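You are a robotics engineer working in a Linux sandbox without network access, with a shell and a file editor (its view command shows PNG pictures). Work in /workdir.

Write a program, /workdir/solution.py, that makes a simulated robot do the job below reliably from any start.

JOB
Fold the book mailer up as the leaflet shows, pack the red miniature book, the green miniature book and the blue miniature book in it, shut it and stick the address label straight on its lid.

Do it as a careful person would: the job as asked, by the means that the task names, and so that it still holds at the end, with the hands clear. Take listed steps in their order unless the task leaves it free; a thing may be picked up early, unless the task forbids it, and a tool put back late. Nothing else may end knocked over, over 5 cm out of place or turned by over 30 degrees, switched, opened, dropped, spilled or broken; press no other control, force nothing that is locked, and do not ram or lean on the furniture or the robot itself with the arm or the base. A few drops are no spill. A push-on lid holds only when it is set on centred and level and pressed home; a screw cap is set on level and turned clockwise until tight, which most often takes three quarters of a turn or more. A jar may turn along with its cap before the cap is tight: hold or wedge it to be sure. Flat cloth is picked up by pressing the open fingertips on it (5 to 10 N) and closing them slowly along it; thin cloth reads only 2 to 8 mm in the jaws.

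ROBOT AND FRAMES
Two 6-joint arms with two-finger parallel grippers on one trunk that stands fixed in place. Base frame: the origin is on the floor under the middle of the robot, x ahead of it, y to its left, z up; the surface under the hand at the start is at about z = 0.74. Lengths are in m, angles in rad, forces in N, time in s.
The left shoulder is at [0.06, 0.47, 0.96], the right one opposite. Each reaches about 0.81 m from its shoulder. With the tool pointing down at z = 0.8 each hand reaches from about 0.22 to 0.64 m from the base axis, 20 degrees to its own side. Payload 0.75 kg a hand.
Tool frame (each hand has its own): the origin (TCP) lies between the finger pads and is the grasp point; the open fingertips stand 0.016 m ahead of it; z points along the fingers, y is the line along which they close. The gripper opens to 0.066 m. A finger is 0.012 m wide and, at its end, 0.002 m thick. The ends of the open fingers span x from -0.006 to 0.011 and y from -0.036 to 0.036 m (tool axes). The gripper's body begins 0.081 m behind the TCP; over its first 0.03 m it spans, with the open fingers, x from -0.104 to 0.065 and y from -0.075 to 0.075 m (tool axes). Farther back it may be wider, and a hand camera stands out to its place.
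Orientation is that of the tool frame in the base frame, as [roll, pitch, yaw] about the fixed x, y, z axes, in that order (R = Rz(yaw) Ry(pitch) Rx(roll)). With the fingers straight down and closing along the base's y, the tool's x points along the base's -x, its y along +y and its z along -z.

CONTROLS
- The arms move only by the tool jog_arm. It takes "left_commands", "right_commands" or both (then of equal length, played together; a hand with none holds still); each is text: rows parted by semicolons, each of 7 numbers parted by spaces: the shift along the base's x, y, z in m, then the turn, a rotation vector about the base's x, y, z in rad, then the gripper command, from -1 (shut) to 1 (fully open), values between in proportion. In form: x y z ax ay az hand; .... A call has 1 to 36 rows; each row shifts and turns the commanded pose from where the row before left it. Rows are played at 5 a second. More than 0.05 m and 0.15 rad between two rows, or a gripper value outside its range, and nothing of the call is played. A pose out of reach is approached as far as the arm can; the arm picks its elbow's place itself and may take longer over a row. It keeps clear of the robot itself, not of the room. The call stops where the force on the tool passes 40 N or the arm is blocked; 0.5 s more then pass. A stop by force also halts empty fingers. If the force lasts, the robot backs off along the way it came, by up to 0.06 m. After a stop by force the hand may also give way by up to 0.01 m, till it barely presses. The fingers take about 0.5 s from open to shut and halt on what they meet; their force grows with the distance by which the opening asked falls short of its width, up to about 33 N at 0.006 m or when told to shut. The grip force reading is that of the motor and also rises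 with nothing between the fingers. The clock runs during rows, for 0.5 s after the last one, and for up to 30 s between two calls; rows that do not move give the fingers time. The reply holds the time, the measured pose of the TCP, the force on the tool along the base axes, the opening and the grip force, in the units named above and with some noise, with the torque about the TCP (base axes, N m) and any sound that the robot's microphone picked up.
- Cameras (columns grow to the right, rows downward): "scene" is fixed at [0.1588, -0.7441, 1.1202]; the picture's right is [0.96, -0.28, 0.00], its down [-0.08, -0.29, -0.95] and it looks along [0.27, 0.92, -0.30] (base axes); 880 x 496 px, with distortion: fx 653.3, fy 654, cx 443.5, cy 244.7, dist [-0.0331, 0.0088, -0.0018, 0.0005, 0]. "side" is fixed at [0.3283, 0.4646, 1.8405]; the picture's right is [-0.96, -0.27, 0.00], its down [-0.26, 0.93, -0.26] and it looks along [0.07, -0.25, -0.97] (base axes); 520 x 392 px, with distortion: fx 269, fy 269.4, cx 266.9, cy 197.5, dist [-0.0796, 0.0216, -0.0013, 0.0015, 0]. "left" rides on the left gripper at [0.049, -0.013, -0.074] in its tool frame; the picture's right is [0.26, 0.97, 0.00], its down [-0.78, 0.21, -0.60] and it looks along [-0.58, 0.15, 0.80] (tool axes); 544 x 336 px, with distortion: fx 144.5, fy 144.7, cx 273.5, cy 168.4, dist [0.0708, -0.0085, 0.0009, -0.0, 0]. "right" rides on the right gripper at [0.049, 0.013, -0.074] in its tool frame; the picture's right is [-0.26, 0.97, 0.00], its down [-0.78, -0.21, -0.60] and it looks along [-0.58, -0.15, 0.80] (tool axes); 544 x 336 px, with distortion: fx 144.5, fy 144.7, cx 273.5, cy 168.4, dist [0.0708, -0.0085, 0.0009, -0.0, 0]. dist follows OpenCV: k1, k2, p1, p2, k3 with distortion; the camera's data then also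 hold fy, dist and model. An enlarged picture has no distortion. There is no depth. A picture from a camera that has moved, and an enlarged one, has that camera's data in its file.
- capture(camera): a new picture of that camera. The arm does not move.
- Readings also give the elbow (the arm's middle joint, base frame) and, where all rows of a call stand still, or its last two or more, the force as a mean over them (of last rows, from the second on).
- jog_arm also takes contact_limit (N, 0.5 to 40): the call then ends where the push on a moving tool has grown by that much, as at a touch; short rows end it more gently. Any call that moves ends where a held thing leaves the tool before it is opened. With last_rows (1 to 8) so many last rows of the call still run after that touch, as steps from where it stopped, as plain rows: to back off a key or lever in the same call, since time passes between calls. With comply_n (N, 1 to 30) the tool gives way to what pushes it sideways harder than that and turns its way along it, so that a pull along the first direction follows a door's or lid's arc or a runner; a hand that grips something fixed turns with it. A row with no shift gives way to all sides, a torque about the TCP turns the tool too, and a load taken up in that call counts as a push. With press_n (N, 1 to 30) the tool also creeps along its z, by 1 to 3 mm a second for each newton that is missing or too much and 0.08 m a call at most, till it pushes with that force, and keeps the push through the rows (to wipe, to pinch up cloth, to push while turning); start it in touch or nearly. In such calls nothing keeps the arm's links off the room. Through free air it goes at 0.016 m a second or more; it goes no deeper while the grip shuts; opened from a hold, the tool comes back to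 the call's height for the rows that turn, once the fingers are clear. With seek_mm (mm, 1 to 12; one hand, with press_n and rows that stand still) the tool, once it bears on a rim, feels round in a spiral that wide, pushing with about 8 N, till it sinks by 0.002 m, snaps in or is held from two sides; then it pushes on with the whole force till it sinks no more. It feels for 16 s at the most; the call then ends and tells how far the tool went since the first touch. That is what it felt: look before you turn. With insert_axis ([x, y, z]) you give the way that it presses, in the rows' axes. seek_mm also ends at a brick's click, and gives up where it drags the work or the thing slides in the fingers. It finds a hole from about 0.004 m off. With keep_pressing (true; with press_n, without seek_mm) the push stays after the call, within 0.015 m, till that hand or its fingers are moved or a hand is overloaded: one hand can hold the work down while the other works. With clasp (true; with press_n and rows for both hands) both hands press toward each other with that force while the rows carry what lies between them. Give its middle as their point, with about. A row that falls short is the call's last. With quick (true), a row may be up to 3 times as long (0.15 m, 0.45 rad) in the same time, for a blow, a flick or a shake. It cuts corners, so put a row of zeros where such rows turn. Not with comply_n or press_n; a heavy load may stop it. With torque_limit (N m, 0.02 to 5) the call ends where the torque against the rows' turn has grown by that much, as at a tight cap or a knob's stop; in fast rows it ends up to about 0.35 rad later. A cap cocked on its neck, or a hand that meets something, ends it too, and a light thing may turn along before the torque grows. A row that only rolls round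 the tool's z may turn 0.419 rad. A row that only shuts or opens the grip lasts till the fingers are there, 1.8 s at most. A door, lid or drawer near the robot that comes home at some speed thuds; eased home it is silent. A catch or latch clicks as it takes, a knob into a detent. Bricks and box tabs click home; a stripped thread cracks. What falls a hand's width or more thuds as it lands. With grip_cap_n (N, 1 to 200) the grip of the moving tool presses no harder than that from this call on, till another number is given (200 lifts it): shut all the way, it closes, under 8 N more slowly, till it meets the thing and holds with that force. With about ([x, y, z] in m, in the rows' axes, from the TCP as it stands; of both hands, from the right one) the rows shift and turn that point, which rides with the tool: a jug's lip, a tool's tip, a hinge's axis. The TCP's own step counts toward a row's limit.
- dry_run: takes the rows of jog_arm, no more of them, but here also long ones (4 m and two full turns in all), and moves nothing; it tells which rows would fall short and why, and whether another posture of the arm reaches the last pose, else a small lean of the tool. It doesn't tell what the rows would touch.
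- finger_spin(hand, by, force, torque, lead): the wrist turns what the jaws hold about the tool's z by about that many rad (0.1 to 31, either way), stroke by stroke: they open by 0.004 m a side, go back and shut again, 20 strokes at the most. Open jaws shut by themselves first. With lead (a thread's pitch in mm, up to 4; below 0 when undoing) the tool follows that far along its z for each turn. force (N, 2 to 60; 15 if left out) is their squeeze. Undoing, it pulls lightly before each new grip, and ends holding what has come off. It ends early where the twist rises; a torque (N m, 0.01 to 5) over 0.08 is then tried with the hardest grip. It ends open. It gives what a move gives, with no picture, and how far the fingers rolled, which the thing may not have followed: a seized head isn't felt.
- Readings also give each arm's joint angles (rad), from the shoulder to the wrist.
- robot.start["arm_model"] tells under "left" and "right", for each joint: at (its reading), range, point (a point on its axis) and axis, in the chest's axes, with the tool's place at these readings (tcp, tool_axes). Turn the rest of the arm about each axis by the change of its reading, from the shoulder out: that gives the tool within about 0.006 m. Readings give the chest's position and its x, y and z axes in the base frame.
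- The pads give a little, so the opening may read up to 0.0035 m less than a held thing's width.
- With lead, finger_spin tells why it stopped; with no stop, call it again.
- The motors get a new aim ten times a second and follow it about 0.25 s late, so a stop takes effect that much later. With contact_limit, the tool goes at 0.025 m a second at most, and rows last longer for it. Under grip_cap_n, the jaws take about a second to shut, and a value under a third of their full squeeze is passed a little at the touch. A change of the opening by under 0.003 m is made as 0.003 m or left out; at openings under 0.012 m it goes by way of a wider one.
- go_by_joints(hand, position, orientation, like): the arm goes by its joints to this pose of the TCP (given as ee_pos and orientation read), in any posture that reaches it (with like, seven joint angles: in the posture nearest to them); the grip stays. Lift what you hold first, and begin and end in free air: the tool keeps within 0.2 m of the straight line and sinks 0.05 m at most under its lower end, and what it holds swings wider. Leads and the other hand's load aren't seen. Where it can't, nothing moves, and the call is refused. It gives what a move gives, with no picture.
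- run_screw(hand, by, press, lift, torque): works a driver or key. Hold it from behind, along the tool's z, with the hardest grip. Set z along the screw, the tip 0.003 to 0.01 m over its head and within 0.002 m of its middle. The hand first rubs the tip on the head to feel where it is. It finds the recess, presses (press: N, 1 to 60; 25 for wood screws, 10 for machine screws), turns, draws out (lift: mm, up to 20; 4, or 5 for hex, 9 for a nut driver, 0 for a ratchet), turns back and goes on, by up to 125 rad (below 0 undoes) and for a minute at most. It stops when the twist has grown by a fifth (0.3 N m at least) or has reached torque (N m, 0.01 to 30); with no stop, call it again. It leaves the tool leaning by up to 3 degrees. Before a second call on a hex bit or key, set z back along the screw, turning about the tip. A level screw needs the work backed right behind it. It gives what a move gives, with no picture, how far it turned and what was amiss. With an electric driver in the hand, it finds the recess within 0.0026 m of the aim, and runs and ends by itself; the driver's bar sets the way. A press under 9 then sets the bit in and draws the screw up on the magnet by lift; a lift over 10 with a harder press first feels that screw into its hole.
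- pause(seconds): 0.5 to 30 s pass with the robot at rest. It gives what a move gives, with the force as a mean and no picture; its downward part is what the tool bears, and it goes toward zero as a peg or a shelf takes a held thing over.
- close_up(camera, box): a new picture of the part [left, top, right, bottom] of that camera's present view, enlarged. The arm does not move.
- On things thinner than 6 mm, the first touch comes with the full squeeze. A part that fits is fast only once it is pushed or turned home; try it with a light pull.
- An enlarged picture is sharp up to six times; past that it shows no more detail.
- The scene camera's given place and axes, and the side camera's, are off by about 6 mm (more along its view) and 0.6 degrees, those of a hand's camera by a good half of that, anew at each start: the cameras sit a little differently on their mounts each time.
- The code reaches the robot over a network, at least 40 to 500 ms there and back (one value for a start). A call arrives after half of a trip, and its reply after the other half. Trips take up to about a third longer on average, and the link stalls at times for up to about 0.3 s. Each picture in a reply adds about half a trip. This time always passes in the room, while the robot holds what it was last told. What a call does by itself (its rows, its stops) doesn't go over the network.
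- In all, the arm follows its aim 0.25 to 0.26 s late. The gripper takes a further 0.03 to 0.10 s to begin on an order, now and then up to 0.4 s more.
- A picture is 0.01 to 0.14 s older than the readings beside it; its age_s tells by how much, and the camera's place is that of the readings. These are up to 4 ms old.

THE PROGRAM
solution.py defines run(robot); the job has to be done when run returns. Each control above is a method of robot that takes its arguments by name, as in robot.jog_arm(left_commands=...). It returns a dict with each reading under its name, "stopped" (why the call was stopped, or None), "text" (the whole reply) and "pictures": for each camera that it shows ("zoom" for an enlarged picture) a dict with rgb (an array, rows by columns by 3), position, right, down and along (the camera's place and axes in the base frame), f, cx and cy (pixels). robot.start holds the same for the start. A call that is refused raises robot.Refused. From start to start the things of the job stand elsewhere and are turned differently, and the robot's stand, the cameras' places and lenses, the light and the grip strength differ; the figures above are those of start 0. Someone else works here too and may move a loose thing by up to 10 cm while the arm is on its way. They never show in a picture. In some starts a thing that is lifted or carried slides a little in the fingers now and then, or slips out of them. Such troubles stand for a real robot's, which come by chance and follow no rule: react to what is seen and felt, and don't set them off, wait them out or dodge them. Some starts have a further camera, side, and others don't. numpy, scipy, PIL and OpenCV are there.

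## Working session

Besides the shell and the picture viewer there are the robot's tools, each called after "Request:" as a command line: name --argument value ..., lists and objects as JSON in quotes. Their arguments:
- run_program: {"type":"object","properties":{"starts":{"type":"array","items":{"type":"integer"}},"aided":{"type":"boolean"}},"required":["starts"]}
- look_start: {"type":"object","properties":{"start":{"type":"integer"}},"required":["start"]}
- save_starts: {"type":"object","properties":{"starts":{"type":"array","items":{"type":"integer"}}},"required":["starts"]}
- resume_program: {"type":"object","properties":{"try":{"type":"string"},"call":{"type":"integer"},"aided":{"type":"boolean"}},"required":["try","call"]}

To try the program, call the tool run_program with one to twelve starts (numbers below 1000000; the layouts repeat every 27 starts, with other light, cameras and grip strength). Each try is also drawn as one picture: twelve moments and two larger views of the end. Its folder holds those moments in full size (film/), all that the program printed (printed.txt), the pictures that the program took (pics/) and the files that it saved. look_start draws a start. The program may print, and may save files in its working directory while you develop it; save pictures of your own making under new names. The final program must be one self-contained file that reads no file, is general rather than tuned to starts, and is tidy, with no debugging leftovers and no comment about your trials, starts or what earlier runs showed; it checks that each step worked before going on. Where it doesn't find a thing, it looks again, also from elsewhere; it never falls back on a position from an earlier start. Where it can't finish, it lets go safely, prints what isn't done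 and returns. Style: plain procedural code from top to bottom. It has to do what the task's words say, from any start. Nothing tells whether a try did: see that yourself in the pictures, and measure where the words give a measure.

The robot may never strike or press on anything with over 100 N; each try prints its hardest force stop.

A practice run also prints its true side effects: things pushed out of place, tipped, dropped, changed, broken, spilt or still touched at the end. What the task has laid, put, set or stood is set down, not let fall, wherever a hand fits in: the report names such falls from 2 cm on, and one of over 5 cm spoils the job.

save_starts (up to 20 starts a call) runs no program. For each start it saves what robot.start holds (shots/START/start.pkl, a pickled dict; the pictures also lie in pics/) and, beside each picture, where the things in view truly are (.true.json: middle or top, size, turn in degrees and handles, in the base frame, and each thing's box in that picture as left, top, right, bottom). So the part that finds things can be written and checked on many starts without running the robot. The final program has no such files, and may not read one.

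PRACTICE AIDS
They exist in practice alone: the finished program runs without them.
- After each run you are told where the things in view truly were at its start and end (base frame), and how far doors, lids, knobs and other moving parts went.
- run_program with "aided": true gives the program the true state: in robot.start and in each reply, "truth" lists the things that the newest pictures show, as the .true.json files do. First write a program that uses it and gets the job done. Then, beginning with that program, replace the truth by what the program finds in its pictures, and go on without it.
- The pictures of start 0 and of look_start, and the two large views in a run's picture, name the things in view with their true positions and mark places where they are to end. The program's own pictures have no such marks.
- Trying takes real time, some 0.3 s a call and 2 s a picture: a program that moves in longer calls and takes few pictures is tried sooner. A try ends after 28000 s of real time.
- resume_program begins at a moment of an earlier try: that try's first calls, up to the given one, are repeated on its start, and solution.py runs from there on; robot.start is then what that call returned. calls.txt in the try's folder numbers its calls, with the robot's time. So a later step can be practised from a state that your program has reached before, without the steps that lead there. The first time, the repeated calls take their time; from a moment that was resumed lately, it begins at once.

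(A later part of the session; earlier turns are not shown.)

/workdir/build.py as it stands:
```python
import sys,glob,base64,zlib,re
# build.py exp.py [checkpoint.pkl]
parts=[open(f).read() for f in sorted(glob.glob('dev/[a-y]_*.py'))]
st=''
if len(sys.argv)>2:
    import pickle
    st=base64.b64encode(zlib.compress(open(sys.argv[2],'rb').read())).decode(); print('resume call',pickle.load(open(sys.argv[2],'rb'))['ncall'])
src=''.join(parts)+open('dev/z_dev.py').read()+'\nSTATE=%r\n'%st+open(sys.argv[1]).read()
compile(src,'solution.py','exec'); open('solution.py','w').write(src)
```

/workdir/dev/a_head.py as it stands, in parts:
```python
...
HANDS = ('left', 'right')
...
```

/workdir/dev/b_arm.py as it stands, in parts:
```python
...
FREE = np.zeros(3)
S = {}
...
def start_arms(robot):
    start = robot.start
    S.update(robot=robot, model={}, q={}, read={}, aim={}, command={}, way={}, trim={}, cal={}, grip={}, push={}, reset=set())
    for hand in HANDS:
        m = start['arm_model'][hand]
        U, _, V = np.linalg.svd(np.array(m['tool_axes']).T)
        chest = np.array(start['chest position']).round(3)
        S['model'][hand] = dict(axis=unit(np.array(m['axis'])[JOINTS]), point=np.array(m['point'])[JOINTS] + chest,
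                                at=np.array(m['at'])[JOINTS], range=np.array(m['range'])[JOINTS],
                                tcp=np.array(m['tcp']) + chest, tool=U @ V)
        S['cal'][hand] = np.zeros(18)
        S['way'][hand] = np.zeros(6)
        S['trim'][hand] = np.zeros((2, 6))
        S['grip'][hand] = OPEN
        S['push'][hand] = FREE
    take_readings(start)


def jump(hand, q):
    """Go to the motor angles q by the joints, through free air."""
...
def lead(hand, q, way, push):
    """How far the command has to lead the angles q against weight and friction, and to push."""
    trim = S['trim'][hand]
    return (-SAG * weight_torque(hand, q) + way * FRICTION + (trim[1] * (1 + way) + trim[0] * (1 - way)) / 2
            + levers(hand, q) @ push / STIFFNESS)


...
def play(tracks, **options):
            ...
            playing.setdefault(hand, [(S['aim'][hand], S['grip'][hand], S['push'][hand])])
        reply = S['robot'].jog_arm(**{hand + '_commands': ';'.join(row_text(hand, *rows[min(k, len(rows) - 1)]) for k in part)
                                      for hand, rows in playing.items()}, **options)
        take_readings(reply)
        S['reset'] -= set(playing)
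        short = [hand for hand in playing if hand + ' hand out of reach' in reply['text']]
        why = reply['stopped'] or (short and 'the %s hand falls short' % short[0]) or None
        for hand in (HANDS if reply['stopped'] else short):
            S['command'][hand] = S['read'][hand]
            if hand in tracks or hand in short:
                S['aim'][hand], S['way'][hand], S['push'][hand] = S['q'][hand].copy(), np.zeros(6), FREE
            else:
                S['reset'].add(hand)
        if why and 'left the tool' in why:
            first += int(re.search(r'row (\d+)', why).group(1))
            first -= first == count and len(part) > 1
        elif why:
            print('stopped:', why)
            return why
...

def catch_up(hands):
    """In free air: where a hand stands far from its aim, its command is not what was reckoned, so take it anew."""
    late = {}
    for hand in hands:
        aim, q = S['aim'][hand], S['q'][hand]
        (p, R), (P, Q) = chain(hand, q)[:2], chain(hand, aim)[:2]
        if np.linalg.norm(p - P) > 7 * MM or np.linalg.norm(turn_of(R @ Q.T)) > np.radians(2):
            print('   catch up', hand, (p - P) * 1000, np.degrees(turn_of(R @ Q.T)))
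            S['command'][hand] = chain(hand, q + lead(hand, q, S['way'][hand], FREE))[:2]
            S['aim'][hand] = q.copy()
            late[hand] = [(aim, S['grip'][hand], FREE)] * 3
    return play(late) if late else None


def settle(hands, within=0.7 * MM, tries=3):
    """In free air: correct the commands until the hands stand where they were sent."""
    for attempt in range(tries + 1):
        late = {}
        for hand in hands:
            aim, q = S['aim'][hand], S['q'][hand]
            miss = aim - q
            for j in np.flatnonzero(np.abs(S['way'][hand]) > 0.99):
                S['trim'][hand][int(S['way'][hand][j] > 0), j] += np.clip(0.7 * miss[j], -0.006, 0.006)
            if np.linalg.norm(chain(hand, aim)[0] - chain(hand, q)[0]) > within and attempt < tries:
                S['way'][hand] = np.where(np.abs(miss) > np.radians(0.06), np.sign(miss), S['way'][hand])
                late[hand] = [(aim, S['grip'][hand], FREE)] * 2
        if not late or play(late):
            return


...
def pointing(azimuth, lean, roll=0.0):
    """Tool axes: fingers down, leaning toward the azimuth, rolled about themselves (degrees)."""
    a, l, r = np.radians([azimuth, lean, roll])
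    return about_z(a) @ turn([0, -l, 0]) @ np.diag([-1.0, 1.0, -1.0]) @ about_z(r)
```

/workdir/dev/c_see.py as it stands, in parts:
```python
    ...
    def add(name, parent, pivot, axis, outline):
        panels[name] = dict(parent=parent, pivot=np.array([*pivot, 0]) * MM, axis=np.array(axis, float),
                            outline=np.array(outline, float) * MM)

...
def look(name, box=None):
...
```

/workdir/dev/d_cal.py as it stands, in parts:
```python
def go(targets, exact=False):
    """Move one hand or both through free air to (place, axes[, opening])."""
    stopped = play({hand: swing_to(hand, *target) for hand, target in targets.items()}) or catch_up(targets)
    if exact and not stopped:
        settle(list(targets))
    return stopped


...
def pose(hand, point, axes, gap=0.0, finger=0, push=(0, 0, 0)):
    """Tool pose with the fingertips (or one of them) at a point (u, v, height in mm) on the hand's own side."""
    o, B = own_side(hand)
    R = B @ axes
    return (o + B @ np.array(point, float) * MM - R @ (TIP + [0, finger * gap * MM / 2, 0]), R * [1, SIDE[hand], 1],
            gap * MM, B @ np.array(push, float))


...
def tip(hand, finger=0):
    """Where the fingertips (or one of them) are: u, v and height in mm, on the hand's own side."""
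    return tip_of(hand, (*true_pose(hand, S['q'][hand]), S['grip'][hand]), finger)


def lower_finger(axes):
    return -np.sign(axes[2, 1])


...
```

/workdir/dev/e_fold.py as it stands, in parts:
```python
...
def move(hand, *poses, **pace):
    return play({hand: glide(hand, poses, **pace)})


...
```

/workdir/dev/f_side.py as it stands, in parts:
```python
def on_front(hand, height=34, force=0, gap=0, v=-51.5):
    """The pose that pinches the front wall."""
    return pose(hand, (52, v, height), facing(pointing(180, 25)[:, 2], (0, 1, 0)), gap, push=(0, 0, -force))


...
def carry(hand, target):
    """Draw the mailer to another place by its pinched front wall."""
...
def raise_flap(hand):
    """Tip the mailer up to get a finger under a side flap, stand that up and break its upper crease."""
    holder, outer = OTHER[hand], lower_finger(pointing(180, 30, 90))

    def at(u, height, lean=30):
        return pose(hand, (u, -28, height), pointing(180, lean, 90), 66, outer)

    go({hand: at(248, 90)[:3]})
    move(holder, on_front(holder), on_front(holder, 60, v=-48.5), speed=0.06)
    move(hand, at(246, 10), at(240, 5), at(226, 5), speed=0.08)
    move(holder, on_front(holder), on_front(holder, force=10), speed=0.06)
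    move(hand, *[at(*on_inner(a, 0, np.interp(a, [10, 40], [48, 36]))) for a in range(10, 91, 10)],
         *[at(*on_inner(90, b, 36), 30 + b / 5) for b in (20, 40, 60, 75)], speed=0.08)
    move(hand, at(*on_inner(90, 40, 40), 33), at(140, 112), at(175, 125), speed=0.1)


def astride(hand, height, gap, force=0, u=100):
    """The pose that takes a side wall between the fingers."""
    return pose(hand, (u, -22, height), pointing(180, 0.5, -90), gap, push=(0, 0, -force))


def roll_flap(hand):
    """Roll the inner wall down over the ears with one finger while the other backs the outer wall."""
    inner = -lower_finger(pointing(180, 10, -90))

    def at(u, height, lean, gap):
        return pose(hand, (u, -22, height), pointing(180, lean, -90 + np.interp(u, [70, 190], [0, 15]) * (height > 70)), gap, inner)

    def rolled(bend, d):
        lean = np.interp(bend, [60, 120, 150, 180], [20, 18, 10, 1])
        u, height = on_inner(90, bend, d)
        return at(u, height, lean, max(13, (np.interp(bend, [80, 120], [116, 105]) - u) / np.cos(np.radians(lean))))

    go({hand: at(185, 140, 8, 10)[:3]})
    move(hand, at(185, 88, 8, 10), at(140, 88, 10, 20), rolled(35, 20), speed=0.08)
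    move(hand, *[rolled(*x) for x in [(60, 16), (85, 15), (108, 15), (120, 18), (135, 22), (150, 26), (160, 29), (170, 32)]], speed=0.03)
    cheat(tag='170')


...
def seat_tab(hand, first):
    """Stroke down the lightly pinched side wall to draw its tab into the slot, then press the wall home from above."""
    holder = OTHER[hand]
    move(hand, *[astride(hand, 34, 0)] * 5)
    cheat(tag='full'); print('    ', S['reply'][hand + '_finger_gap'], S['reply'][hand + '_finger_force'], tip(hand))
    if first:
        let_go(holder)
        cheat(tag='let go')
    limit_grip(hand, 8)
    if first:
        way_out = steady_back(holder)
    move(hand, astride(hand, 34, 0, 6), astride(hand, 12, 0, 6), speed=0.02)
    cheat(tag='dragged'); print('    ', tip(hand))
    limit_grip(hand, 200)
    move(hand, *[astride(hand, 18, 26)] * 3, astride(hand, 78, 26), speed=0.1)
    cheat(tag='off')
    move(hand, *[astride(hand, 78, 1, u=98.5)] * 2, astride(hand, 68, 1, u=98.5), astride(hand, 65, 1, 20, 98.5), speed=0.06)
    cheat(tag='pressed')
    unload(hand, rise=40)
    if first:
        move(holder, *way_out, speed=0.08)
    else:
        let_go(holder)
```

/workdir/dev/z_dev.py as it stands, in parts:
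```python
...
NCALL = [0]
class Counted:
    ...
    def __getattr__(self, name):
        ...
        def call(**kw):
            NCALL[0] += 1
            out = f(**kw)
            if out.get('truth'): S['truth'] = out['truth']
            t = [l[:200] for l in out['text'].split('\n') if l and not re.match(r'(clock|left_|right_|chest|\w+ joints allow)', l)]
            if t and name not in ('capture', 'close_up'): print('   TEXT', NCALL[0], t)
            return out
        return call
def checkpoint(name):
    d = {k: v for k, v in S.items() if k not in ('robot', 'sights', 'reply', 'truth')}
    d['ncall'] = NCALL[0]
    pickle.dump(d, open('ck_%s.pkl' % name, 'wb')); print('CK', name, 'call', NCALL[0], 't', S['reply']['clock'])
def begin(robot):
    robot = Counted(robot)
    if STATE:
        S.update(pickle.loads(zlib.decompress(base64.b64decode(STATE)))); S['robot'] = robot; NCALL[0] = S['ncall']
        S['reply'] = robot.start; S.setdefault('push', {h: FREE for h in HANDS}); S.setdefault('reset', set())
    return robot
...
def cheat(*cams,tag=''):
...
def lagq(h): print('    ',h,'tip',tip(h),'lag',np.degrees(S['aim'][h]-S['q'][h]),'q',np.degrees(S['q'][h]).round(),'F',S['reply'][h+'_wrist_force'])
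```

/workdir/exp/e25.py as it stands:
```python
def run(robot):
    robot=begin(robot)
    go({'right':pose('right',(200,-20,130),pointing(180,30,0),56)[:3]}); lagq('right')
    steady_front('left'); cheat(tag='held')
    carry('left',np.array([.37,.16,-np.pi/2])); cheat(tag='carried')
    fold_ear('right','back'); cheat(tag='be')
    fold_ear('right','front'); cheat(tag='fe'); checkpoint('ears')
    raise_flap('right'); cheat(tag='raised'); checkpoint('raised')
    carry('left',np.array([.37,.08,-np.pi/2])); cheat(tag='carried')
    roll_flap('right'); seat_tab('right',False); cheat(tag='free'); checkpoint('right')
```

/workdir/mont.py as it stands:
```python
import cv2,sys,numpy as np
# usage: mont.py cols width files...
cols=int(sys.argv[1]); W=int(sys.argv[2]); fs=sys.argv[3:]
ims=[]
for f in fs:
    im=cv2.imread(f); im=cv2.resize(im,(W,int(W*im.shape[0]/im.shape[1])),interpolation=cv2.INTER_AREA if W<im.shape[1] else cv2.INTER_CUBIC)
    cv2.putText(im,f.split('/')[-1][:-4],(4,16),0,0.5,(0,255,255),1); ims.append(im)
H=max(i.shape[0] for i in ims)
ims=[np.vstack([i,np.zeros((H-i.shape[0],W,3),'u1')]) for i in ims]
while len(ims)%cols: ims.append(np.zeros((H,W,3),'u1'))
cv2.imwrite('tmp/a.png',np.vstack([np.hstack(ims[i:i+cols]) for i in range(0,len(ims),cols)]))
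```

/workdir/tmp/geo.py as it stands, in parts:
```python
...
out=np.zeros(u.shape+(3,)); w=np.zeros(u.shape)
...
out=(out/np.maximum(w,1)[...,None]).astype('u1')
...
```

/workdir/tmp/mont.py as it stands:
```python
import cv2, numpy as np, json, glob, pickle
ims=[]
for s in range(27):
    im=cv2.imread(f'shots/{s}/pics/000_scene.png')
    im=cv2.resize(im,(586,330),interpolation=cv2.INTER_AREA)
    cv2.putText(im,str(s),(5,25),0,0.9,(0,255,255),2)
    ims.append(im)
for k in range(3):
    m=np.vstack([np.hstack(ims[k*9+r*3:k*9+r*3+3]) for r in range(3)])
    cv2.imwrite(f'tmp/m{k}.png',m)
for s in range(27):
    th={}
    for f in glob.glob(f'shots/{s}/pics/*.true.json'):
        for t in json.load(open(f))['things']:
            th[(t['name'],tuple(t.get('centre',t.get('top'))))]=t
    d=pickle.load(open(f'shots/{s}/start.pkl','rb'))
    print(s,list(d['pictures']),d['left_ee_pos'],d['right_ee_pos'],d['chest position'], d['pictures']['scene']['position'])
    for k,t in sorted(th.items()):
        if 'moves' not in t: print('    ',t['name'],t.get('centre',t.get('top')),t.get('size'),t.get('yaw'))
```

Request:
resume_program --try "runs/056_start15" --call 171 --aided true

```text
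start 15: the program ran to its end; ended at 447 s after 59 calls; force stops 0; side effects: none; picture: runs/059_start15/film.png
truly, at the start (base frame, m): book mailer middle [0.338, 0.037, 0.741], turned -91.0 degrees; miniature book middle [0.586, 0.341, 0.76], turned 4.0 degrees; book mailer inside top [0.342, 0.036, 0.743], turned -91.0 degrees; miniature book middle [0.572, 0.448, 0.76], turned 7.0 degrees; miniature book middle [0.559, 0.555, 0.76], turned 10.0 degrees; address label middle [0.358, -0.263, 0.815], turned -94.0 degrees; book mailer back wall middle [0.422, 0.036, 0.741], turned to -0.0 degrees (shut 90.0, open 0.0); book mailer right outer wall middle [0.337, -0.098, 0.741], turned to -0.0 degrees (shut 90.0, open 0.0); book mailer front wall middle [0.256, 0.037, 0.741], turned to 0.0 degrees (shut 90.0, open 0.0); book mailer right back ear middle [0.419, -0.087, 0.741], turned to 0.0 degrees (shut 90.0, open 0.0); book mailer right front ear middle [0.256, -0.085, 0.741], turned to -0.0 degrees (shut 90.0, open 0.0); book mailer right wall top middle [0.337, -0.133, 0.741], turned to -0.0 degrees (shut 90.0, open 0.0); book mailer lid middle [0.503, 0.035, 0.741], turned to -0.0 degrees (shut 90.0, open 0.0); book mailer right inner wall middle [0.336, -0.167, 0.741], turned to -0.0 degrees (shut 90.0, open 0.0); book mailer right lid wing middle [0.502, -0.08, 0.741], turned to 0.0 degrees (shut 90.0, open 0.0); book mailer left outer wall middle [0.34, 0.172, 0.741], turned to -0.0 degrees (shut 90.0, open 0.0)
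truly, at the end (base frame, m): book mailer middle [0.372, 0.078, 0.741], turned -92.0 degrees; miniature book middle [0.586, 0.341, 0.76], turned 4.0 degrees; book mailer inside top [0.376, 0.078, 0.743], turned -92.0 degrees; miniature book middle [0.572, 0.448, 0.76], turned 7.0 degrees; miniature book middle [0.559, 0.555, 0.76], turned 10.0 degrees; address label middle [0.358, -0.263, 0.815], turned -94.0 degrees; book mailer left wall top middle [0.375, 0.179, 0.805], turned to 90.1 degrees (shut 90.0, open 0.0); book mailer left front ear middle [0.347, 0.179, 0.771], turned to 89.6 degrees (shut 90.0, open 0.0); book mailer left inner wall middle [0.375, 0.175, 0.774], turned to 89.2 degrees (shut 90.0, open 0.0); book mailer right front ear middle [0.34, -0.02, 0.771], turned to 91.6 degrees (shut 90.0, open 0.0); book mailer left outer wall middle [0.375, 0.182, 0.773], turned to 89.6 degrees (shut 90.0, open 0.0); book mailer right lid wing middle [0.426, -0.038, 0.854], turned to -14.5 degrees (shut 90.0, open 0.0); book mailer right back ear middle [0.398, -0.018, 0.772], turned to 100.9 degrees (shut 90.0, open 0.0); book mailer left back ear middle [0.404, 0.177, 0.772], turned to 89.5 degrees (shut 90.0, open 0.0); book mailer left lid wing middle [0.428, 0.192, 0.854], turned to 0.8 degrees (shut 90.0, open 0.0); book mailer front wall middle [0.321, 0.08, 0.773], turned to 90.9 degrees (shut 90.0, open 0.0)
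truly, parts that move: book mailer back wall turns from 90 (shut) to 0 (open) degrees: -0 at the start, -0 to 90.1 on the way, 89.6 at the end; book mailer right outer wall turns from 90 (shut) to 0 (open) degrees: -0 at the start, -0 to 0.6 on the way, 0.5 at the end; book mailer front wall turns from 90 (shut) to 0 (open) degrees: 0 at the start, 0 to 91.2 on the way, 90.9 at the end; book mailer right back ear turns from 90 (shut) to 0 (open) degrees: 0 at the start, -11.5 to 172 on the way, 100.9 at the end; book mailer right front ear turns from 90 (shut) to 0 (open) degrees: -0 at the start, -13.3 to 172 on the way, 91.6 at the end; book mailer right wall top turns from 90 (shut) to 0 (open) degrees: -0 at the start, -0 to 0.1 on the way, 0.1 at the end; book mailer lid turns from 90 (shut) to 0 (open) degrees: -0 at the start, -0.2 to 1.2 on the way, -0.2 at the end; book mailer right inner wall turns from 90 (shut) to 0 (open) degrees: -0 at the start, -0 to -0 on the way, -0 at the end
   catch up right [ 5.7  5.1 17. ] [-3.  2.  1.]
     right tip [201.4 -14.5 133.5] lag [ 0.5  0.5 -0.2 -0.6  0.9  0.6] q [ 34.  12. 115.  38.  41. -84.] F [10.5, 7.0, -4.0]
  held B=90 F=89 LBE=90 LFE=90 LI=89 LO=90 LT=90 RBE=-12 RFE=-13 RW=-14 | [383.4  39.9 -91.9]
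  carried B=89 F=90 LBE=90 LFE=90 LI=89 LO=90 LT=90 RBE=-12 RFE=-13 RW=-14 | [369.5 164.5 -91.6]
   catch up right [6.6 3.  5. ] [ 0.6 -1.7 -0.8]
  be B=89 F=90 LBE=90 LFE=90 LI=89 LO=90 LT=90 RBE=101 RFE=-13 RW=-14 | [369.2 164.8 -91.7]
  fe B=90 F=90 LBE=90 LFE=90 LI=89 LO=90 LT=90 RBE=101 RFE=101 RW=-14 | [371.7 167.  -90.2]
CK ears call 203 t 391.0
  raised B=90 F=91 LBE=90 LFE=90 LI=89 LO=90 LT=90 RBE=101 RFE=101 RW=-14 | [368.1 173.5 -91.7]
CK raised call 210 t 409.6
  carried B=90 F=90 LBE=90 LFE=90 LI=89 LO=90 LT=90 RBE=101 RFE=101 RW=-14 | [371.2  79.4 -91.7]
  170 B=89 F=90 LBE=90 LFE=90 LI=89 LO=90 LT=90 RBE=101 RFE=101 RW=-14 | [371.2  79.1 -91.8]
  full B=89 F=90 LBE=90 LFE=90 LI=89 LO=90 LT=90 L=2 RBE=101 RFE=89 RW=-14 | [371.1  78.8 -91.8]
     0.002 22.8 [ 99.2 -25.6  30.1]
  dragged B=89 F=91 LBE=90 LFE=90 LI=89 LO=90 LT=90 L=2 RBE=101 RFE=91 RW=-14 | [371.6  78.7 -91.9]
     [ 98.7 -25.4  13. ]
  off B=89 F=91 LBE=90 LFE=90 LI=89 LO=90 LT=90 RBE=101 RFE=91 RW=-14 | [371.5  78.7 -91.9]
  pressed B=89 F=91 LBE=90 LFE=90 LI=89 LO=90 LT=90 RBE=101 RFE=91 RW=-14 | [371.5  78.7 -91.9]
  free B=90 F=91 LBE=90 LFE=90 LI=89 LO=90 LT=90 RBE=101 RFE=92 RW=-14 | [371.7  78.4 -91.9]
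CK right call 230 t 445.9
```

```bash
cd /workdir && cat > exp/e26.py <<'E'
def run(robot):
    robot=begin(robot)
    hand,holder='right','left'; outer=lower_finger(pointing(180, 30, 90))
    def at(u, height, lean=30): return pose(hand, (u, -28, height), pointing(180, lean, 90), 66, outer)
    go({hand: at(248, 90)[:3]})
    move(holder, on_front(holder), on_front(holder, 60, v=-48.5), speed=0.06)
    cheat('right',tag='lifted'); look('scene'); lagq(holder)
    for t in S['truth']:
        if 'wall' in t['name']: print(t['name'][12:],np.array(t['centre'])*1000)
    move(hand, at(246, 10), at(240, 5), speed=0.08); lagq(hand); look('right')
E
python3 build.py exp/e26.py runs/059_start15/ck_ears.pkl && python3 mock.py -q
```

```text
resume call 203
time 5.799999999999997Traceback (most recent call last):
  File "/workdir/mock.py", line 35, in <module>
    try: G['run'](Rb())
         ~~~~~~~~^^^^^^
  File "solution.py", line 1070, in run
    for t in S['truth']:
             ~^^^^^^^^^
KeyError: 'truth'
```

Request:
resume_program --try "runs/059_start15" --call 203 --aided true

```text
start 15: the program ran to its end; ended at 402 s after 7 calls; force stops 0; side effects: parcel front is still touched; picture: runs/060_start15/film.png
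truly, at the start (base frame, m): book mailer middle [0.338, 0.037, 0.741], turned -91.0 degrees; miniature book middle [0.586, 0.341, 0.76], turned 4.0 degrees; book mailer inside top [0.342, 0.036, 0.743], turned -91.0 degrees; miniature book middle [0.572, 0.448, 0.76], turned 7.0 degrees; miniature book middle [0.559, 0.555, 0.76], turned 10.0 degrees; address label middle [0.358, -0.263, 0.815], turned -94.0 degrees; book mailer back wall middle [0.422, 0.036, 0.741], turned to -0.0 degrees (shut 90.0, open 0.0); book mailer right outer wall middle [0.337, -0.098, 0.741], turned to -0.0 degrees (shut 90.0, open 0.0); book mailer front wall middle [0.256, 0.037, 0.741], turned to 0.0 degrees (shut 90.0, open 0.0); book mailer right back ear middle [0.419, -0.087, 0.741], turned to 0.0 degrees (shut 90.0, open 0.0); book mailer right front ear middle [0.256, -0.085, 0.741], turned to -0.0 degrees (shut 90.0, open 0.0); book mailer right wall top middle [0.337, -0.133, 0.741], turned to -0.0 degrees (shut 90.0, open 0.0); book mailer lid middle [0.503, 0.035, 0.741], turned to -0.0 degrees (shut 90.0, open 0.0); book mailer right inner wall middle [0.336, -0.167, 0.741], turned to -0.0 degrees (shut 90.0, open 0.0); book mailer right lid wing middle [0.502, -0.08, 0.741], turned to 0.0 degrees (shut 90.0, open 0.0); book mailer left outer wall middle [0.34, 0.172, 0.741], turned to -0.0 degrees (shut 90.0, open 0.0)
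truly, at the end (base frame, m): book mailer middle [0.379, 0.169, 0.769], turned -91.0 degrees; miniature book middle [0.586, 0.341, 0.76], turned 4.0 degrees; book mailer inside top [0.383, 0.169, 0.77], turned -91.0 degrees; miniature book middle [0.572, 0.448, 0.76], turned 7.0 degrees; miniature book middle [0.559, 0.555, 0.76], turned 10.0 degrees; address label middle [0.358, -0.263, 0.815], turned -94.0 degrees; book mailer right inner wall middle [0.376, -0.034, 0.769], turned to -0.0 degrees (shut 90.0, open 0.0); book mailer front wall middle [0.328, 0.17, 0.801], turned to 90.0 degrees (shut 90.0, open 0.0); book mailer right wall top middle [0.376, 0.0, 0.769], turned to 0.1 degrees (shut 90.0, open 0.0); book mailer left inner wall middle [0.381, 0.266, 0.801], turned to 89.2 degrees (shut 90.0, open 0.0); book mailer left wall top middle [0.382, 0.27, 0.831], turned to 90.2 degrees (shut 90.0, open 0.0); book mailer left outer wall middle [0.381, 0.273, 0.8], turned to 89.6 degrees (shut 90.0, open 0.0); book mailer right outer wall middle [0.377, 0.034, 0.769], turned to 0.1 degrees (shut 90.0, open 0.0); book mailer left back ear middle [0.41, 0.269, 0.798], turned to 89.5 degrees (shut 90.0, open 0.0); book mailer back wall middle [0.431, 0.169, 0.799], turned to 89.6 degrees (shut 90.0, open 0.0); book mailer right front ear middle [0.349, 0.074, 0.8], turned to 101.1 degrees (shut 90.0, open 0.0)
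truly, parts that move: book mailer back wall turns from 90 (shut) to 0 (open) degrees: -0 at the start, -0 to 90.1 on the way, 89.6 at the end; book mailer right outer wall turns from 90 (shut) to 0 (open) degrees: -0 at the start, -0 to 0.2 on the way, 0.1 at the end; book mailer front wall turns from 90 (shut) to 0 (open) degrees: 0 at the start, 0 to 90.4 on the way, 90 at the end; book mailer right back ear turns from 90 (shut) to 0 (open) degrees: 0 at the start, -11.5 to 172 on the way, 101 at the end; book mailer right front ear turns from 90 (shut) to 0 (open) degrees: -0 at the start, -13.3 to 172 on the way, 101.1 at the end; book mailer right wall top turns from 90 (shut) to 0 (open) degrees: -0 at the start, -0 to 0.1 on the way, 0.1 at the end; book mailer lid turns from 90 (shut) to 0 (open) degrees: -0 at the start, -0.2 to 1.2 on the way, -0.2 at the end; book mailer right inner wall turns from 90 (shut) to 0 (open) degrees: -0 at the start, -0 to -0 on the way, -0 at the end
   misfit 28.45461340185995
  lifted B=90 tilt=13 F=90 LBE=90 LFE=90 LI=89 LO=90 LT=90 RBE=101 RFE=101 RO=10 RW=-14 | [368.7 169.3 -89.5] [  5.2  -3.2 -25.2]
     left tip [ 47.8 -42.3  66.2] lag [ 0.3  0.1  1.7  2.2 -2.7 -2.6] q [ 30.  13. 130.  45.  31.  88.] F [0.1, 0.1, -8.3]
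front wall [327. 171. 800.]
left inner wall [380. 266. 800.]
left wall top [381. 270. 831.]
left outer wall [380. 273. 799.]
right inner wall [375. -34. 768.]
right wall top [376.   0. 768.]
back wall [430. 169. 798.]
     right tip [210.8 -30.2  19.8] lag [ 0.3  0.  -1.7 -7.2  1.3  5.3] q [ 47.  36. 102.  53.  28.   2.] F [-6.7, -8.1, 4.0]
```

```bash
cd /workdir && sed -n 203,211p runs/059_start15/calls.txt; ls runs/059_start15/film runs/060_start15/pics; python3 mont.py 2 700 $(ls runs/060_start15/pics/*.png | tail -3) $(ls runs/059_start15/film/*_40*.png | head -1)
```

```text
203 391.4 s close_up
204 395.6 s jog_arm
205 397.5 s jog_arm
206 399.8 s jog_arm
207 401.6 s jog_arm
208 406.9 s jog_arm
209 409.6 s jog_arm
210 409.9 s close_up
211 413.9 s jog_arm
runs/059_start15/film:
00_320s.png
01_338s.png
02_338s.png
03_356s.png
04_376s.png
05_376s.png
06_396s.png
07_396s.png
08_421s.png
09_444s.png
10_444s.png
11_447s.png

runs/060_start15/pics:
254_zoom.json
254_zoom.png
258_zoom.json
258_zoom.png
259_right.json
259_right.png
260_scene.json
260_scene.png
262_right.json
262_right.pngls: cannot access 'runs/059_start15/film/*_40*.png': No such file or directory
```

View /workdir/tmp/a.png

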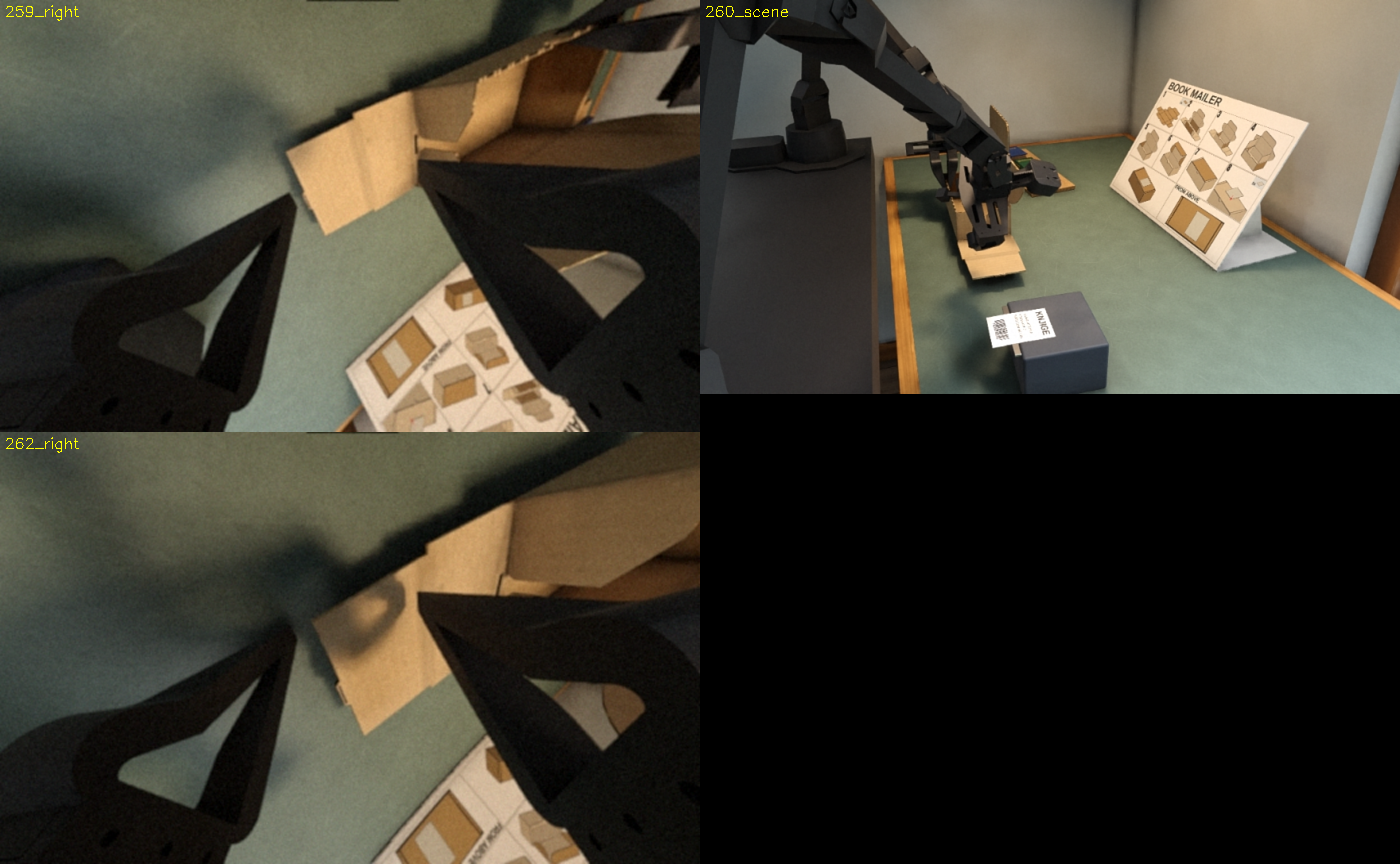

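```bash
cd /workdir
python3 - <<'E'
s=open('dev/b_arm.py').read()
i=s.index("def catch_up("); j=s.index("def settle(")
s=s[:i]+'''def recover(hand):
    """In free air after a stop: give the arm a command that is known exactly."""
    if hand in S['unsure']:
        q = S['q'][hand].copy()
        try:
            jump(hand, q + lead(hand, q, np.zeros(6), FREE))
        except S['robot'].Refused as refusal:
            print('   refused', refusal)
            return
        S['aim'][hand], S['push'][hand] = q, FREE
        S['unsure'].discard(hand)


'''+s[j:]
s=s.replace("reset=set())","reset=set(), unsure=set())")
s=s.replace("""            S['command'][hand] = S['read'][hand]
""","""            S['command'][hand] = S['read'][hand]
            S['unsure'].add(hand)
""")
open('dev/b_arm.py','w').write(s)
s=open('dev/d_cal.py').read()
s=s.replace(" or catch_up(targets)","").replace('''opening])."""
''','''opening])."""
    for hand in targets:
        recover(hand)
''')
open('dev/d_cal.py','w').write(s)
s=open('dev/z_dev.py').read()
s=s.replace("S.setdefault('reset', set())","S.setdefault('reset', set()); S.setdefault('unsure', set(HANDS))")
s=s.replace("            return out\n","            if out.get('stopped') and 'left the tool' in out['stopped']: print('   (left tool)', NCALL[0])\n            return out\n")
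open('dev/z_dev.py','w').write(s)
s=open('dev/f_side.py').read()
s=s.replace("at(246, 10), at(240, 5), at(226, 5)","at(248, 10), at(240, 5), at(216, 5)").replace("np.interp(a, [10, 40], [48, 36])","np.interp(a, [10, 40], [42, 36])")
open('dev/f_side.py','w').write(s)
E
sed -i "/go({'right':pose('right',(200/d" exp/e25.py; python3 - <<'E'
s=open('/workdir/exp/e25.py').read()
s=s.replace("    steady_front","    recover('right'); go({'right':pose('right',(200,-20,130),pointing(180,30,0),56)[:3]}); lagq('right')\n    steady_front").replace("cheat(tag='held')","cheat(tag='held'); lagq('left')")
open('/workdir/exp/e25.py','w').write(s)
E
python3 build.py exp/e25.py runs/056_start15/ck_left.pkl && python3 mock.py -q
```

```text
resume call 171
12 fold_ear:878 14 stand right 21 plate
time 89.79999999999995
```

Request:
resume_program --try "runs/056_start15" --call 171 --aided true

```text
start 15: the program ran to its end; ended at 443 s after 56 calls; force stops 0; side effects: none; picture: runs/061_start15/film.png
truly, at the start (base frame, m): book mailer middle [0.338, 0.037, 0.741], turned -91.0 degrees; miniature book middle [0.586, 0.341, 0.76], turned 4.0 degrees; book mailer inside top [0.342, 0.036, 0.743], turned -91.0 degrees; miniature book middle [0.572, 0.448, 0.76], turned 7.0 degrees; miniature book middle [0.559, 0.555, 0.76], turned 10.0 degrees; address label middle [0.358, -0.263, 0.815], turned -94.0 degrees; book mailer back wall middle [0.422, 0.036, 0.741], turned to -0.0 degrees (shut 90.0, open 0.0); book mailer right outer wall middle [0.337, -0.098, 0.741], turned to -0.0 degrees (shut 90.0, open 0.0); book mailer front wall middle [0.256, 0.037, 0.741], turned to 0.0 degrees (shut 90.0, open 0.0); book mailer right back ear middle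 [0.419, -0.087, 0.741], turned to 0.0 degrees (shut 90.0, open 0.0); book mailer right front ear middle [0.256, -0.085, 0.741], turned to -0.0 degrees (shut 90.0, open 0.0); book mailer right wall top middle [0.337, -0.133, 0.741], turned to -0.0 degrees (shut 90.0, open 0.0); book mailer lid middle [0.503, 0.035, 0.741], turned to -0.0 degrees (shut 90.0, open 0.0); book mailer right inner wall middle [0.336, -0.167, 0.741], turned to -0.0 degrees (shut 90.0, open 0.0); book mailer right lid wing middle [0.502, -0.08, 0.741], turned to 0.0 degrees (shut 90.0, open 0.0); book mailer left outer wall middle [0.34, 0.172, 0.741], turned to -0.0 degrees (shut 90.0, open 0.0)
truly, at the end (base frame, m): book mailer middle [0.37, 0.076, 0.741], turned -91.0 degrees; miniature book middle [0.586, 0.341, 0.76], turned 4.0 degrees; book mailer inside top [0.374, 0.076, 0.743], turned -91.0 degrees; miniature book middle [0.572, 0.448, 0.76], turned 7.0 degrees; miniature book middle [0.559, 0.555, 0.76], turned 10.0 degrees; address label middle [0.358, -0.263, 0.815], turned -94.0 degrees; book mailer right inner wall middle [0.367, -0.045, 0.814], turned to 34.9 degrees (shut 90.0, open 0.0); book mailer left wall top middle [0.372, 0.176, 0.805], turned to 90.2 degrees (shut 90.0, open 0.0); book mailer left front ear middle [0.344, 0.176, 0.771], turned to 89.7 degrees (shut 90.0, open 0.0); book mailer right lid wing middle [0.425, -0.04, 0.854], turned to -14.5 degrees (shut 90.0, open 0.0); book mailer left inner wall middle [0.372, 0.172, 0.774], turned to 89.2 degrees (shut 90.0, open 0.0); book mailer left outer wall middle [0.372, 0.179, 0.773], turned to 89.6 degrees (shut 90.0, open 0.0); book mailer right wall top middle [0.367, -0.069, 0.791], turned to 57.9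 degrees (shut 90.0, open 0.0); book mailer right front ear middle [0.339, -0.023, 0.771], turned to 91.8 degrees (shut 90.0, open 0.0); book mailer left lid wing middle [0.424, 0.189, 0.854], turned to 0.8 degrees (shut 90.0, open 0.0); book mailer right outer wall middle [0.367, -0.049, 0.765], turned to 47.5 degrees (shut 90.0, open 0.0)
truly, parts that move: book mailer back wall turns from 90 (shut) to 0 (open) degrees: -0 at the start, -0 to 89.8 on the way, 89.8 at the end; book mailer right outer wall turns from 90 (shut) to 0 (open) degrees: -0 at the start, -0 to 90.7 on the way, 47.5 at the end; book mailer front wall turns from 90 (shut) to 0 (open) degrees: 0 at the start, 0 to 91.2 on the way, 90.3 at the end; book mailer right back ear turns from 90 (shut) to 0 (open) degrees: 0 at the start, -11.5 to 172 on the way, 90.6 at the end; book mailer right front ear turns from 90 (shut) to 0 (open) degrees: -0 at the start, -13.3 to 172 on the way, 91.8 at the end; book mailer right wall top turns from 90 (shut) to 0 (open) degrees: -0 at the start, -0 to 99.3 on the way, 57.9 at the end; book mailer lid turns from 90 (shut) to 0 (open) degrees: -0 at the start, -0.2 to 1.2 on the way, -0.2 at the end; book mailer right inner wall turns from 90 (shut) to 0 (open) degrees: -0 at the start, -0 to 61.8 on the way, 34.9 at the end
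     right tip [202.7 -20.  126.5] lag [ 0.2 -0.1 -0.6 -0.3  0.6  0.2] q [ 34.  12. 116.  38.  41. -83.] F [10.1, 8.2, -4.2]
  held B=89 F=90 LBE=90 LFE=90 LI=89 LO=90 LT=90 RBE=-12 RFE=-13 RW=-14 | [376.9  39.6 -91. ]
     left tip [ 51.6 -52.6  33. ] lag [-0.  -0.3  0.4  0.  -0.2  0.3] q [ 46.  27. 113.  42.  25. 106.] F [-2.8, 5.2, 16.5]
  carried B=89 F=90 LBE=90 LFE=90 LI=89 LO=90 LT=90 RBE=-12 RFE=-13 RW=-14 | [370.6 159.3 -90.7]
  be B=90 F=90 LBE=90 LFE=90 LI=89 LO=90 LT=90 RBE=101 RFE=-13 RW=-14 | [371.6 159.5 -90.2]
  fe B=90 F=90 LBE=90 LFE=90 LI=89 LO=90 LT=90 RBE=101 RFE=101 RW=-14 | [375.1 161.8 -88.2]
CK ears call 200 t 386.1
  raised B=90 F=90 LBE=90 LFE=90 LI=89 LO=90 LT=90 RBE=101 RFE=101 RO=45 RT=27 RW=-14 | [376.9 162.7 -88.2]
CK raised call 207 t 404.8
  carried B=90 F=90 LBE=90 LFE=90 LI=89 LO=90 LT=90 RBE=101 RFE=101 RO=45 RT=27 RW=-14 | [372.   80.5 -90.1]
  170 B=90 F=91 LBE=90 LFE=90 LI=89 LO=90 LT=90 RBE=94 RFE=95 RI=60 RO=90 RT=99 RW=-14 | [372.   80.2 -90. ]
  full B=90 F=91 LBE=90 LFE=90 LI=89 LO=90 LT=90 RBE=94 RFE=94 RI=60 RO=90 RT=99 RW=-14 | [372.3  80.2 -90.2]
     0.0156 21.8 [ 95.2 -17.1  42.6]
  dragged B=89 F=91 LBE=90 LFE=90 LI=89 LO=90 LT=90 RBE=93 RFE=94 RI=61 RO=90 RT=99 RW=-14 | [372.3  80.  -90.3]
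     [ 92.7 -16.9  27. ]
  off B=90 F=90 LBE=90 LFE=90 LI=89 LO=90 LT=90 RBE=89 RFE=89 RI=36 RO=61 RT=62 RW=-14 | [369.   75.9 -91.8]
  pressed B=89 F=90 LBE=90 LFE=90 LI=89 LO=90 LT=90 RBE=91 RFE=90 RI=44 RO=46 RT=76 RW=-14 | [369.   75.9 -91.8]
  free B=90 F=91 LBE=90 LFE=90 LI=89 LO=90 LT=90 RBE=91 RFE=92 RI=35 RO=48 RT=58 RW=-14 | [369.9  75.6 -91.3]
CK right call 227 t 442.1
```

```bash
cd /workdir
python3 - <<'E'
s=open('dev/f_side.py').read()
s=s.replace("[(60, 16), (85, 15), (108, 15), (120, 18), (135, 22), (150, 26), (160, 29), (170, 32)]], speed=0.03","[(60, 20), (85, 26), (108, 36), (125, 44), (140, 50), (152, 52), (162, 51), (170, 49)]], speed=0.04")
s=s.replace("*[astride(hand, 34, 0)] * 5","*[astride(hand, 18, 0)] * 5").replace("astride(hand, 34, 0, 6), astride(hand, 12, 0, 6), speed=0.02","astride(hand, 18, 0, 6), astride(hand, 6, 0, 10), speed=0.02").replace("*[astride(hand, 18, 26)] * 3","*[astride(hand, 12, 26)] * 3")
open('dev/f_side.py','w').write(s)
E
cat > exp/e25.py <<'E'
def run(robot):
    robot=begin(robot)
    carry('left',np.array([.37,.08,-np.pi/2])); cheat(tag='carried')
    roll_flap('right'); seat_tab('right',False); cheat(tag='free'); checkpoint('right')
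E
python3 build.py exp/e25.py runs/061_start15/ck_raised.pkl && python3 mock.py -q
```

```text
resume call 207
3 roll_flap:925 14 card right -11 right inner
4 seat_tab:948 5 card right -5 right inner
5 limit_grip:850 1 card right -5 right inner
6 seat_tab:956 4 card right -12 right inner
7 limit_grip:850 1 card right -12 right inner
time 31.599999999999994
```

Request:
resume_program --try "runs/061_start15" --call 207 --aided true

```text
start 15: the program ran to its end; ended at 444 s after 20 calls; force stops 0; side effects: none; picture: runs/062_start15/film.png
truly, at the start (base frame, m): book mailer middle [0.338, 0.037, 0.741], turned -91.0 degrees; miniature book middle [0.586, 0.341, 0.76], turned 4.0 degrees; book mailer inside top [0.342, 0.036, 0.743], turned -91.0 degrees; miniature book middle [0.572, 0.448, 0.76], turned 7.0 degrees; miniature book middle [0.559, 0.555, 0.76], turned 10.0 degrees; address label middle [0.358, -0.263, 0.815], turned -94.0 degrees; book mailer back wall middle [0.422, 0.036, 0.741], turned to -0.0 degrees (shut 90.0, open 0.0); book mailer right outer wall middle [0.337, -0.098, 0.741], turned to -0.0 degrees (shut 90.0, open 0.0); book mailer front wall middle [0.256, 0.037, 0.741], turned to 0.0 degrees (shut 90.0, open 0.0); book mailer right back ear middle [0.419, -0.087, 0.741], turned to 0.0 degrees (shut 90.0, open 0.0); book mailer right front ear middle [0.256, -0.085, 0.741], turned to -0.0 degrees (shut 90.0, open 0.0); book mailer right wall top middle [0.337, -0.133, 0.741], turned to -0.0 degrees (shut 90.0, open 0.0); book mailer lid middle [0.503, 0.035, 0.741], turned to -0.0 degrees (shut 90.0, open 0.0); book mailer right inner wall middle [0.336, -0.167, 0.741], turned to -0.0 degrees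 (shut 90.0, open 0.0); book mailer right lid wing middle [0.502, -0.08, 0.741], turned to 0.0 degrees (shut 90.0, open 0.0); book mailer left outer wall middle [0.34, 0.172, 0.741], turned to -0.0 degrees (shut 90.0, open 0.0)
truly, at the end (base frame, m): book mailer middle [0.369, 0.075, 0.741], turned -92.0 degrees; miniature book middle [0.586, 0.341, 0.76], turned 4.0 degrees; book mailer inside top [0.373, 0.075, 0.743], turned -92.0 degrees; miniature book middle [0.572, 0.448, 0.76], turned 7.0 degrees; miniature book middle [0.559, 0.555, 0.76], turned 10.0 degrees; address label middle [0.358, -0.263, 0.815], turned -94.0 degrees; book mailer right inner wall middle [0.365, -0.044, 0.814], turned to 39.3 degrees (shut 90.0, open 0.0); book mailer left wall top middle [0.372, 0.175, 0.805], turned to 90.2 degrees (shut 90.0, open 0.0); book mailer left front ear middle [0.343, 0.176, 0.771], turned to 89.7 degrees (shut 90.0, open 0.0); book mailer left inner wall middle [0.372, 0.172, 0.774], turned to 89.2 degrees (shut 90.0, open 0.0); book mailer left outer wall middle [0.372, 0.179, 0.773], turned to 89.6 degrees (shut 90.0, open 0.0); book mailer right lid wing middle [0.423, -0.041, 0.854], turned to -14.5 degrees (shut 90.0, open 0.0); book mailer right wall top middle [0.364, -0.069, 0.792], turned to 55.4 degrees (shut 90.0, open 0.0); book mailer right front ear middle [0.337, -0.022, 0.771], turned to 93.6 degrees (shut 90.0, open 0.0); book mailer left lid wing middle [0.424, 0.189, 0.854], turned to 0.8 degrees (shut 90.0, open 0.0); book mailer left back ear middle [0.401, 0.174, 0.772], turned to 89.6 degrees (shut 90.0, open 0.0)
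truly, parts that move: book mailer back wall turns from 90 (shut) to 0 (open) degrees: -0 at the start, -0 to 89.8 on the way, 89.8 at the end; book mailer right outer wall turns from 90 (shut) to 0 (open) degrees: -0 at the start, -0 to 90.7 on the way, 48.1 at the end; book mailer front wall turns from 90 (shut) to 0 (open) degrees: 0 at the start, 0 to 91.2 on the way, 90.3 at the end; book mailer right back ear turns from 90 (shut) to 0 (open) degrees: 0 at the start, -11.5 to 172 on the way, 91.6 at the end; book mailer right front ear turns from 90 (shut) to 0 (open) degrees: -0 at the start, -13.3 to 172 on the way, 93.6 at the end; book mailer right wall top turns from 90 (shut) to 0 (open) degrees: -0 at the start, -0 to 98.2 on the way, 55.4 at the end; book mailer lid turns from 90 (shut) to 0 (open) degrees: -0 at the start, -0.2 to 1.2 on the way, -0.2 at the end; book mailer right inner wall turns from 90 (shut) to 0 (open) degrees: -0 at the start, -0 to 69.6 on the way, 39.3 at the end
  carried B=90 F=90 LBE=90 LFE=90 LI=89 LO=90 LT=90 RBE=101 RFE=101 RO=45 RT=27 RW=-14 | [372.   80.6 -90. ]
  170 B=90 F=91 LBE=90 LFE=90 LI=89 LO=90 LT=90 RBE=92 RFE=92 RI=62 RO=90 RT=98 RW=-14 | [372.4  80.5 -90.2]
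  full B=89 F=91 LBE=90 LFE=90 LI=89 LO=90 LT=90 RBE=89 RFE=89 RI=65 RO=89 RT=97 RW=-14 | [370.8  78.7 -91.2]
     0.0214 21.1 [ 93.2 -16.8  23.6]
  dragged B=89 F=91 LBE=90 LFE=90 LI=89 LO=90 LT=90 RBE=89 RFE=89 RI=66 RO=89 RT=96 RW=-14 | [370.4  78.3 -91.4]
     [ 92.3 -17.   16.9]
  off B=90 F=90 LBE=90 LFE=90 LI=89 LO=90 LT=90 L=-2 RBE=89 RFE=89 RI=40 RO=61 RT=59 RW=-14 | [367.7  74.9 -92.4]
  pressed B=90 F=90 LBE=90 LFE=90 LI=89 LO=90 LT=90 L=-2 RBE=92 RFE=92 RI=50 RO=46 RT=70 RW=-14 | [367.8  74.9 -92.4]
  free B=90 F=91 LBE=90 LFE=90 LI=89 LO=90 LT=90 RBE=92 RFE=94 RI=39 RO=48 RT=55 RW=-14 | [368.8  75.3 -91.8]
CK right call 227 t 443.2
```

```bash
cd /workdir && python3 - <<'E'
s=open('dev/f_side.py').read()
s=s.replace("lean = np.interp(bend, [60, 120, 150, 180], [20, 18, 10, 1])","lean = np.interp(bend, [60, 110, 145], [20, 16, -3])")
s=s.replace("(140, 50), (152, 52), (162, 51), (170, 49)]], speed=0.04","(140, 48), (150, 48), (158, 46)]], speed=0.04")
s=s.replace("def astride(hand, height, gap, force=0, u=100):","def astride(hand, height, gap, force=0, u=100, lean=0.5):").replace("pointing(180, 0.5, -90), gap, push","pointing(180, lean, -90), gap, push")
s=s.replace("    move(hand, *[astride(hand, 18, 0)] * 5)\n","""    move(hand, astride(hand, 23, 16, u=95, lean=-2), astride(hand, 24, 8, u=97, lean=1), astride(hand, 25, 0, u=99, lean=4),
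         *[astride(hand, 25, 0, lean=7)] * 3)
    cheat(tag='rolled'); print('    ', S['reply'][hand + '_finger_gap'], S['reply'][hand + '_finger_force'], tip(hand))
    move(hand, *[astride(hand, 24, 0)] * 3)
""").replace("astride(hand, 18, 0, 6), astride(hand, 6, 0, 10)","astride(hand, 24, 0, 6), astride(hand, 8, 0, 10)")
open('dev/f_side.py','w').write(s)
E
python3 build.py exp/e25.py runs/061_start15/ck_raised.pkl && python3 mock.py -q
```

```text
resume call 207
4 seat_tab:948 6 card right -5 right inner
5 seat_tab:951 4 card right 0 right inner
6 limit_grip:850 1 card right 0 right inner
7 seat_tab:959 5 card right -11 right inner
8 limit_grip:850 1 card right -11 right inner
time 33.2
```

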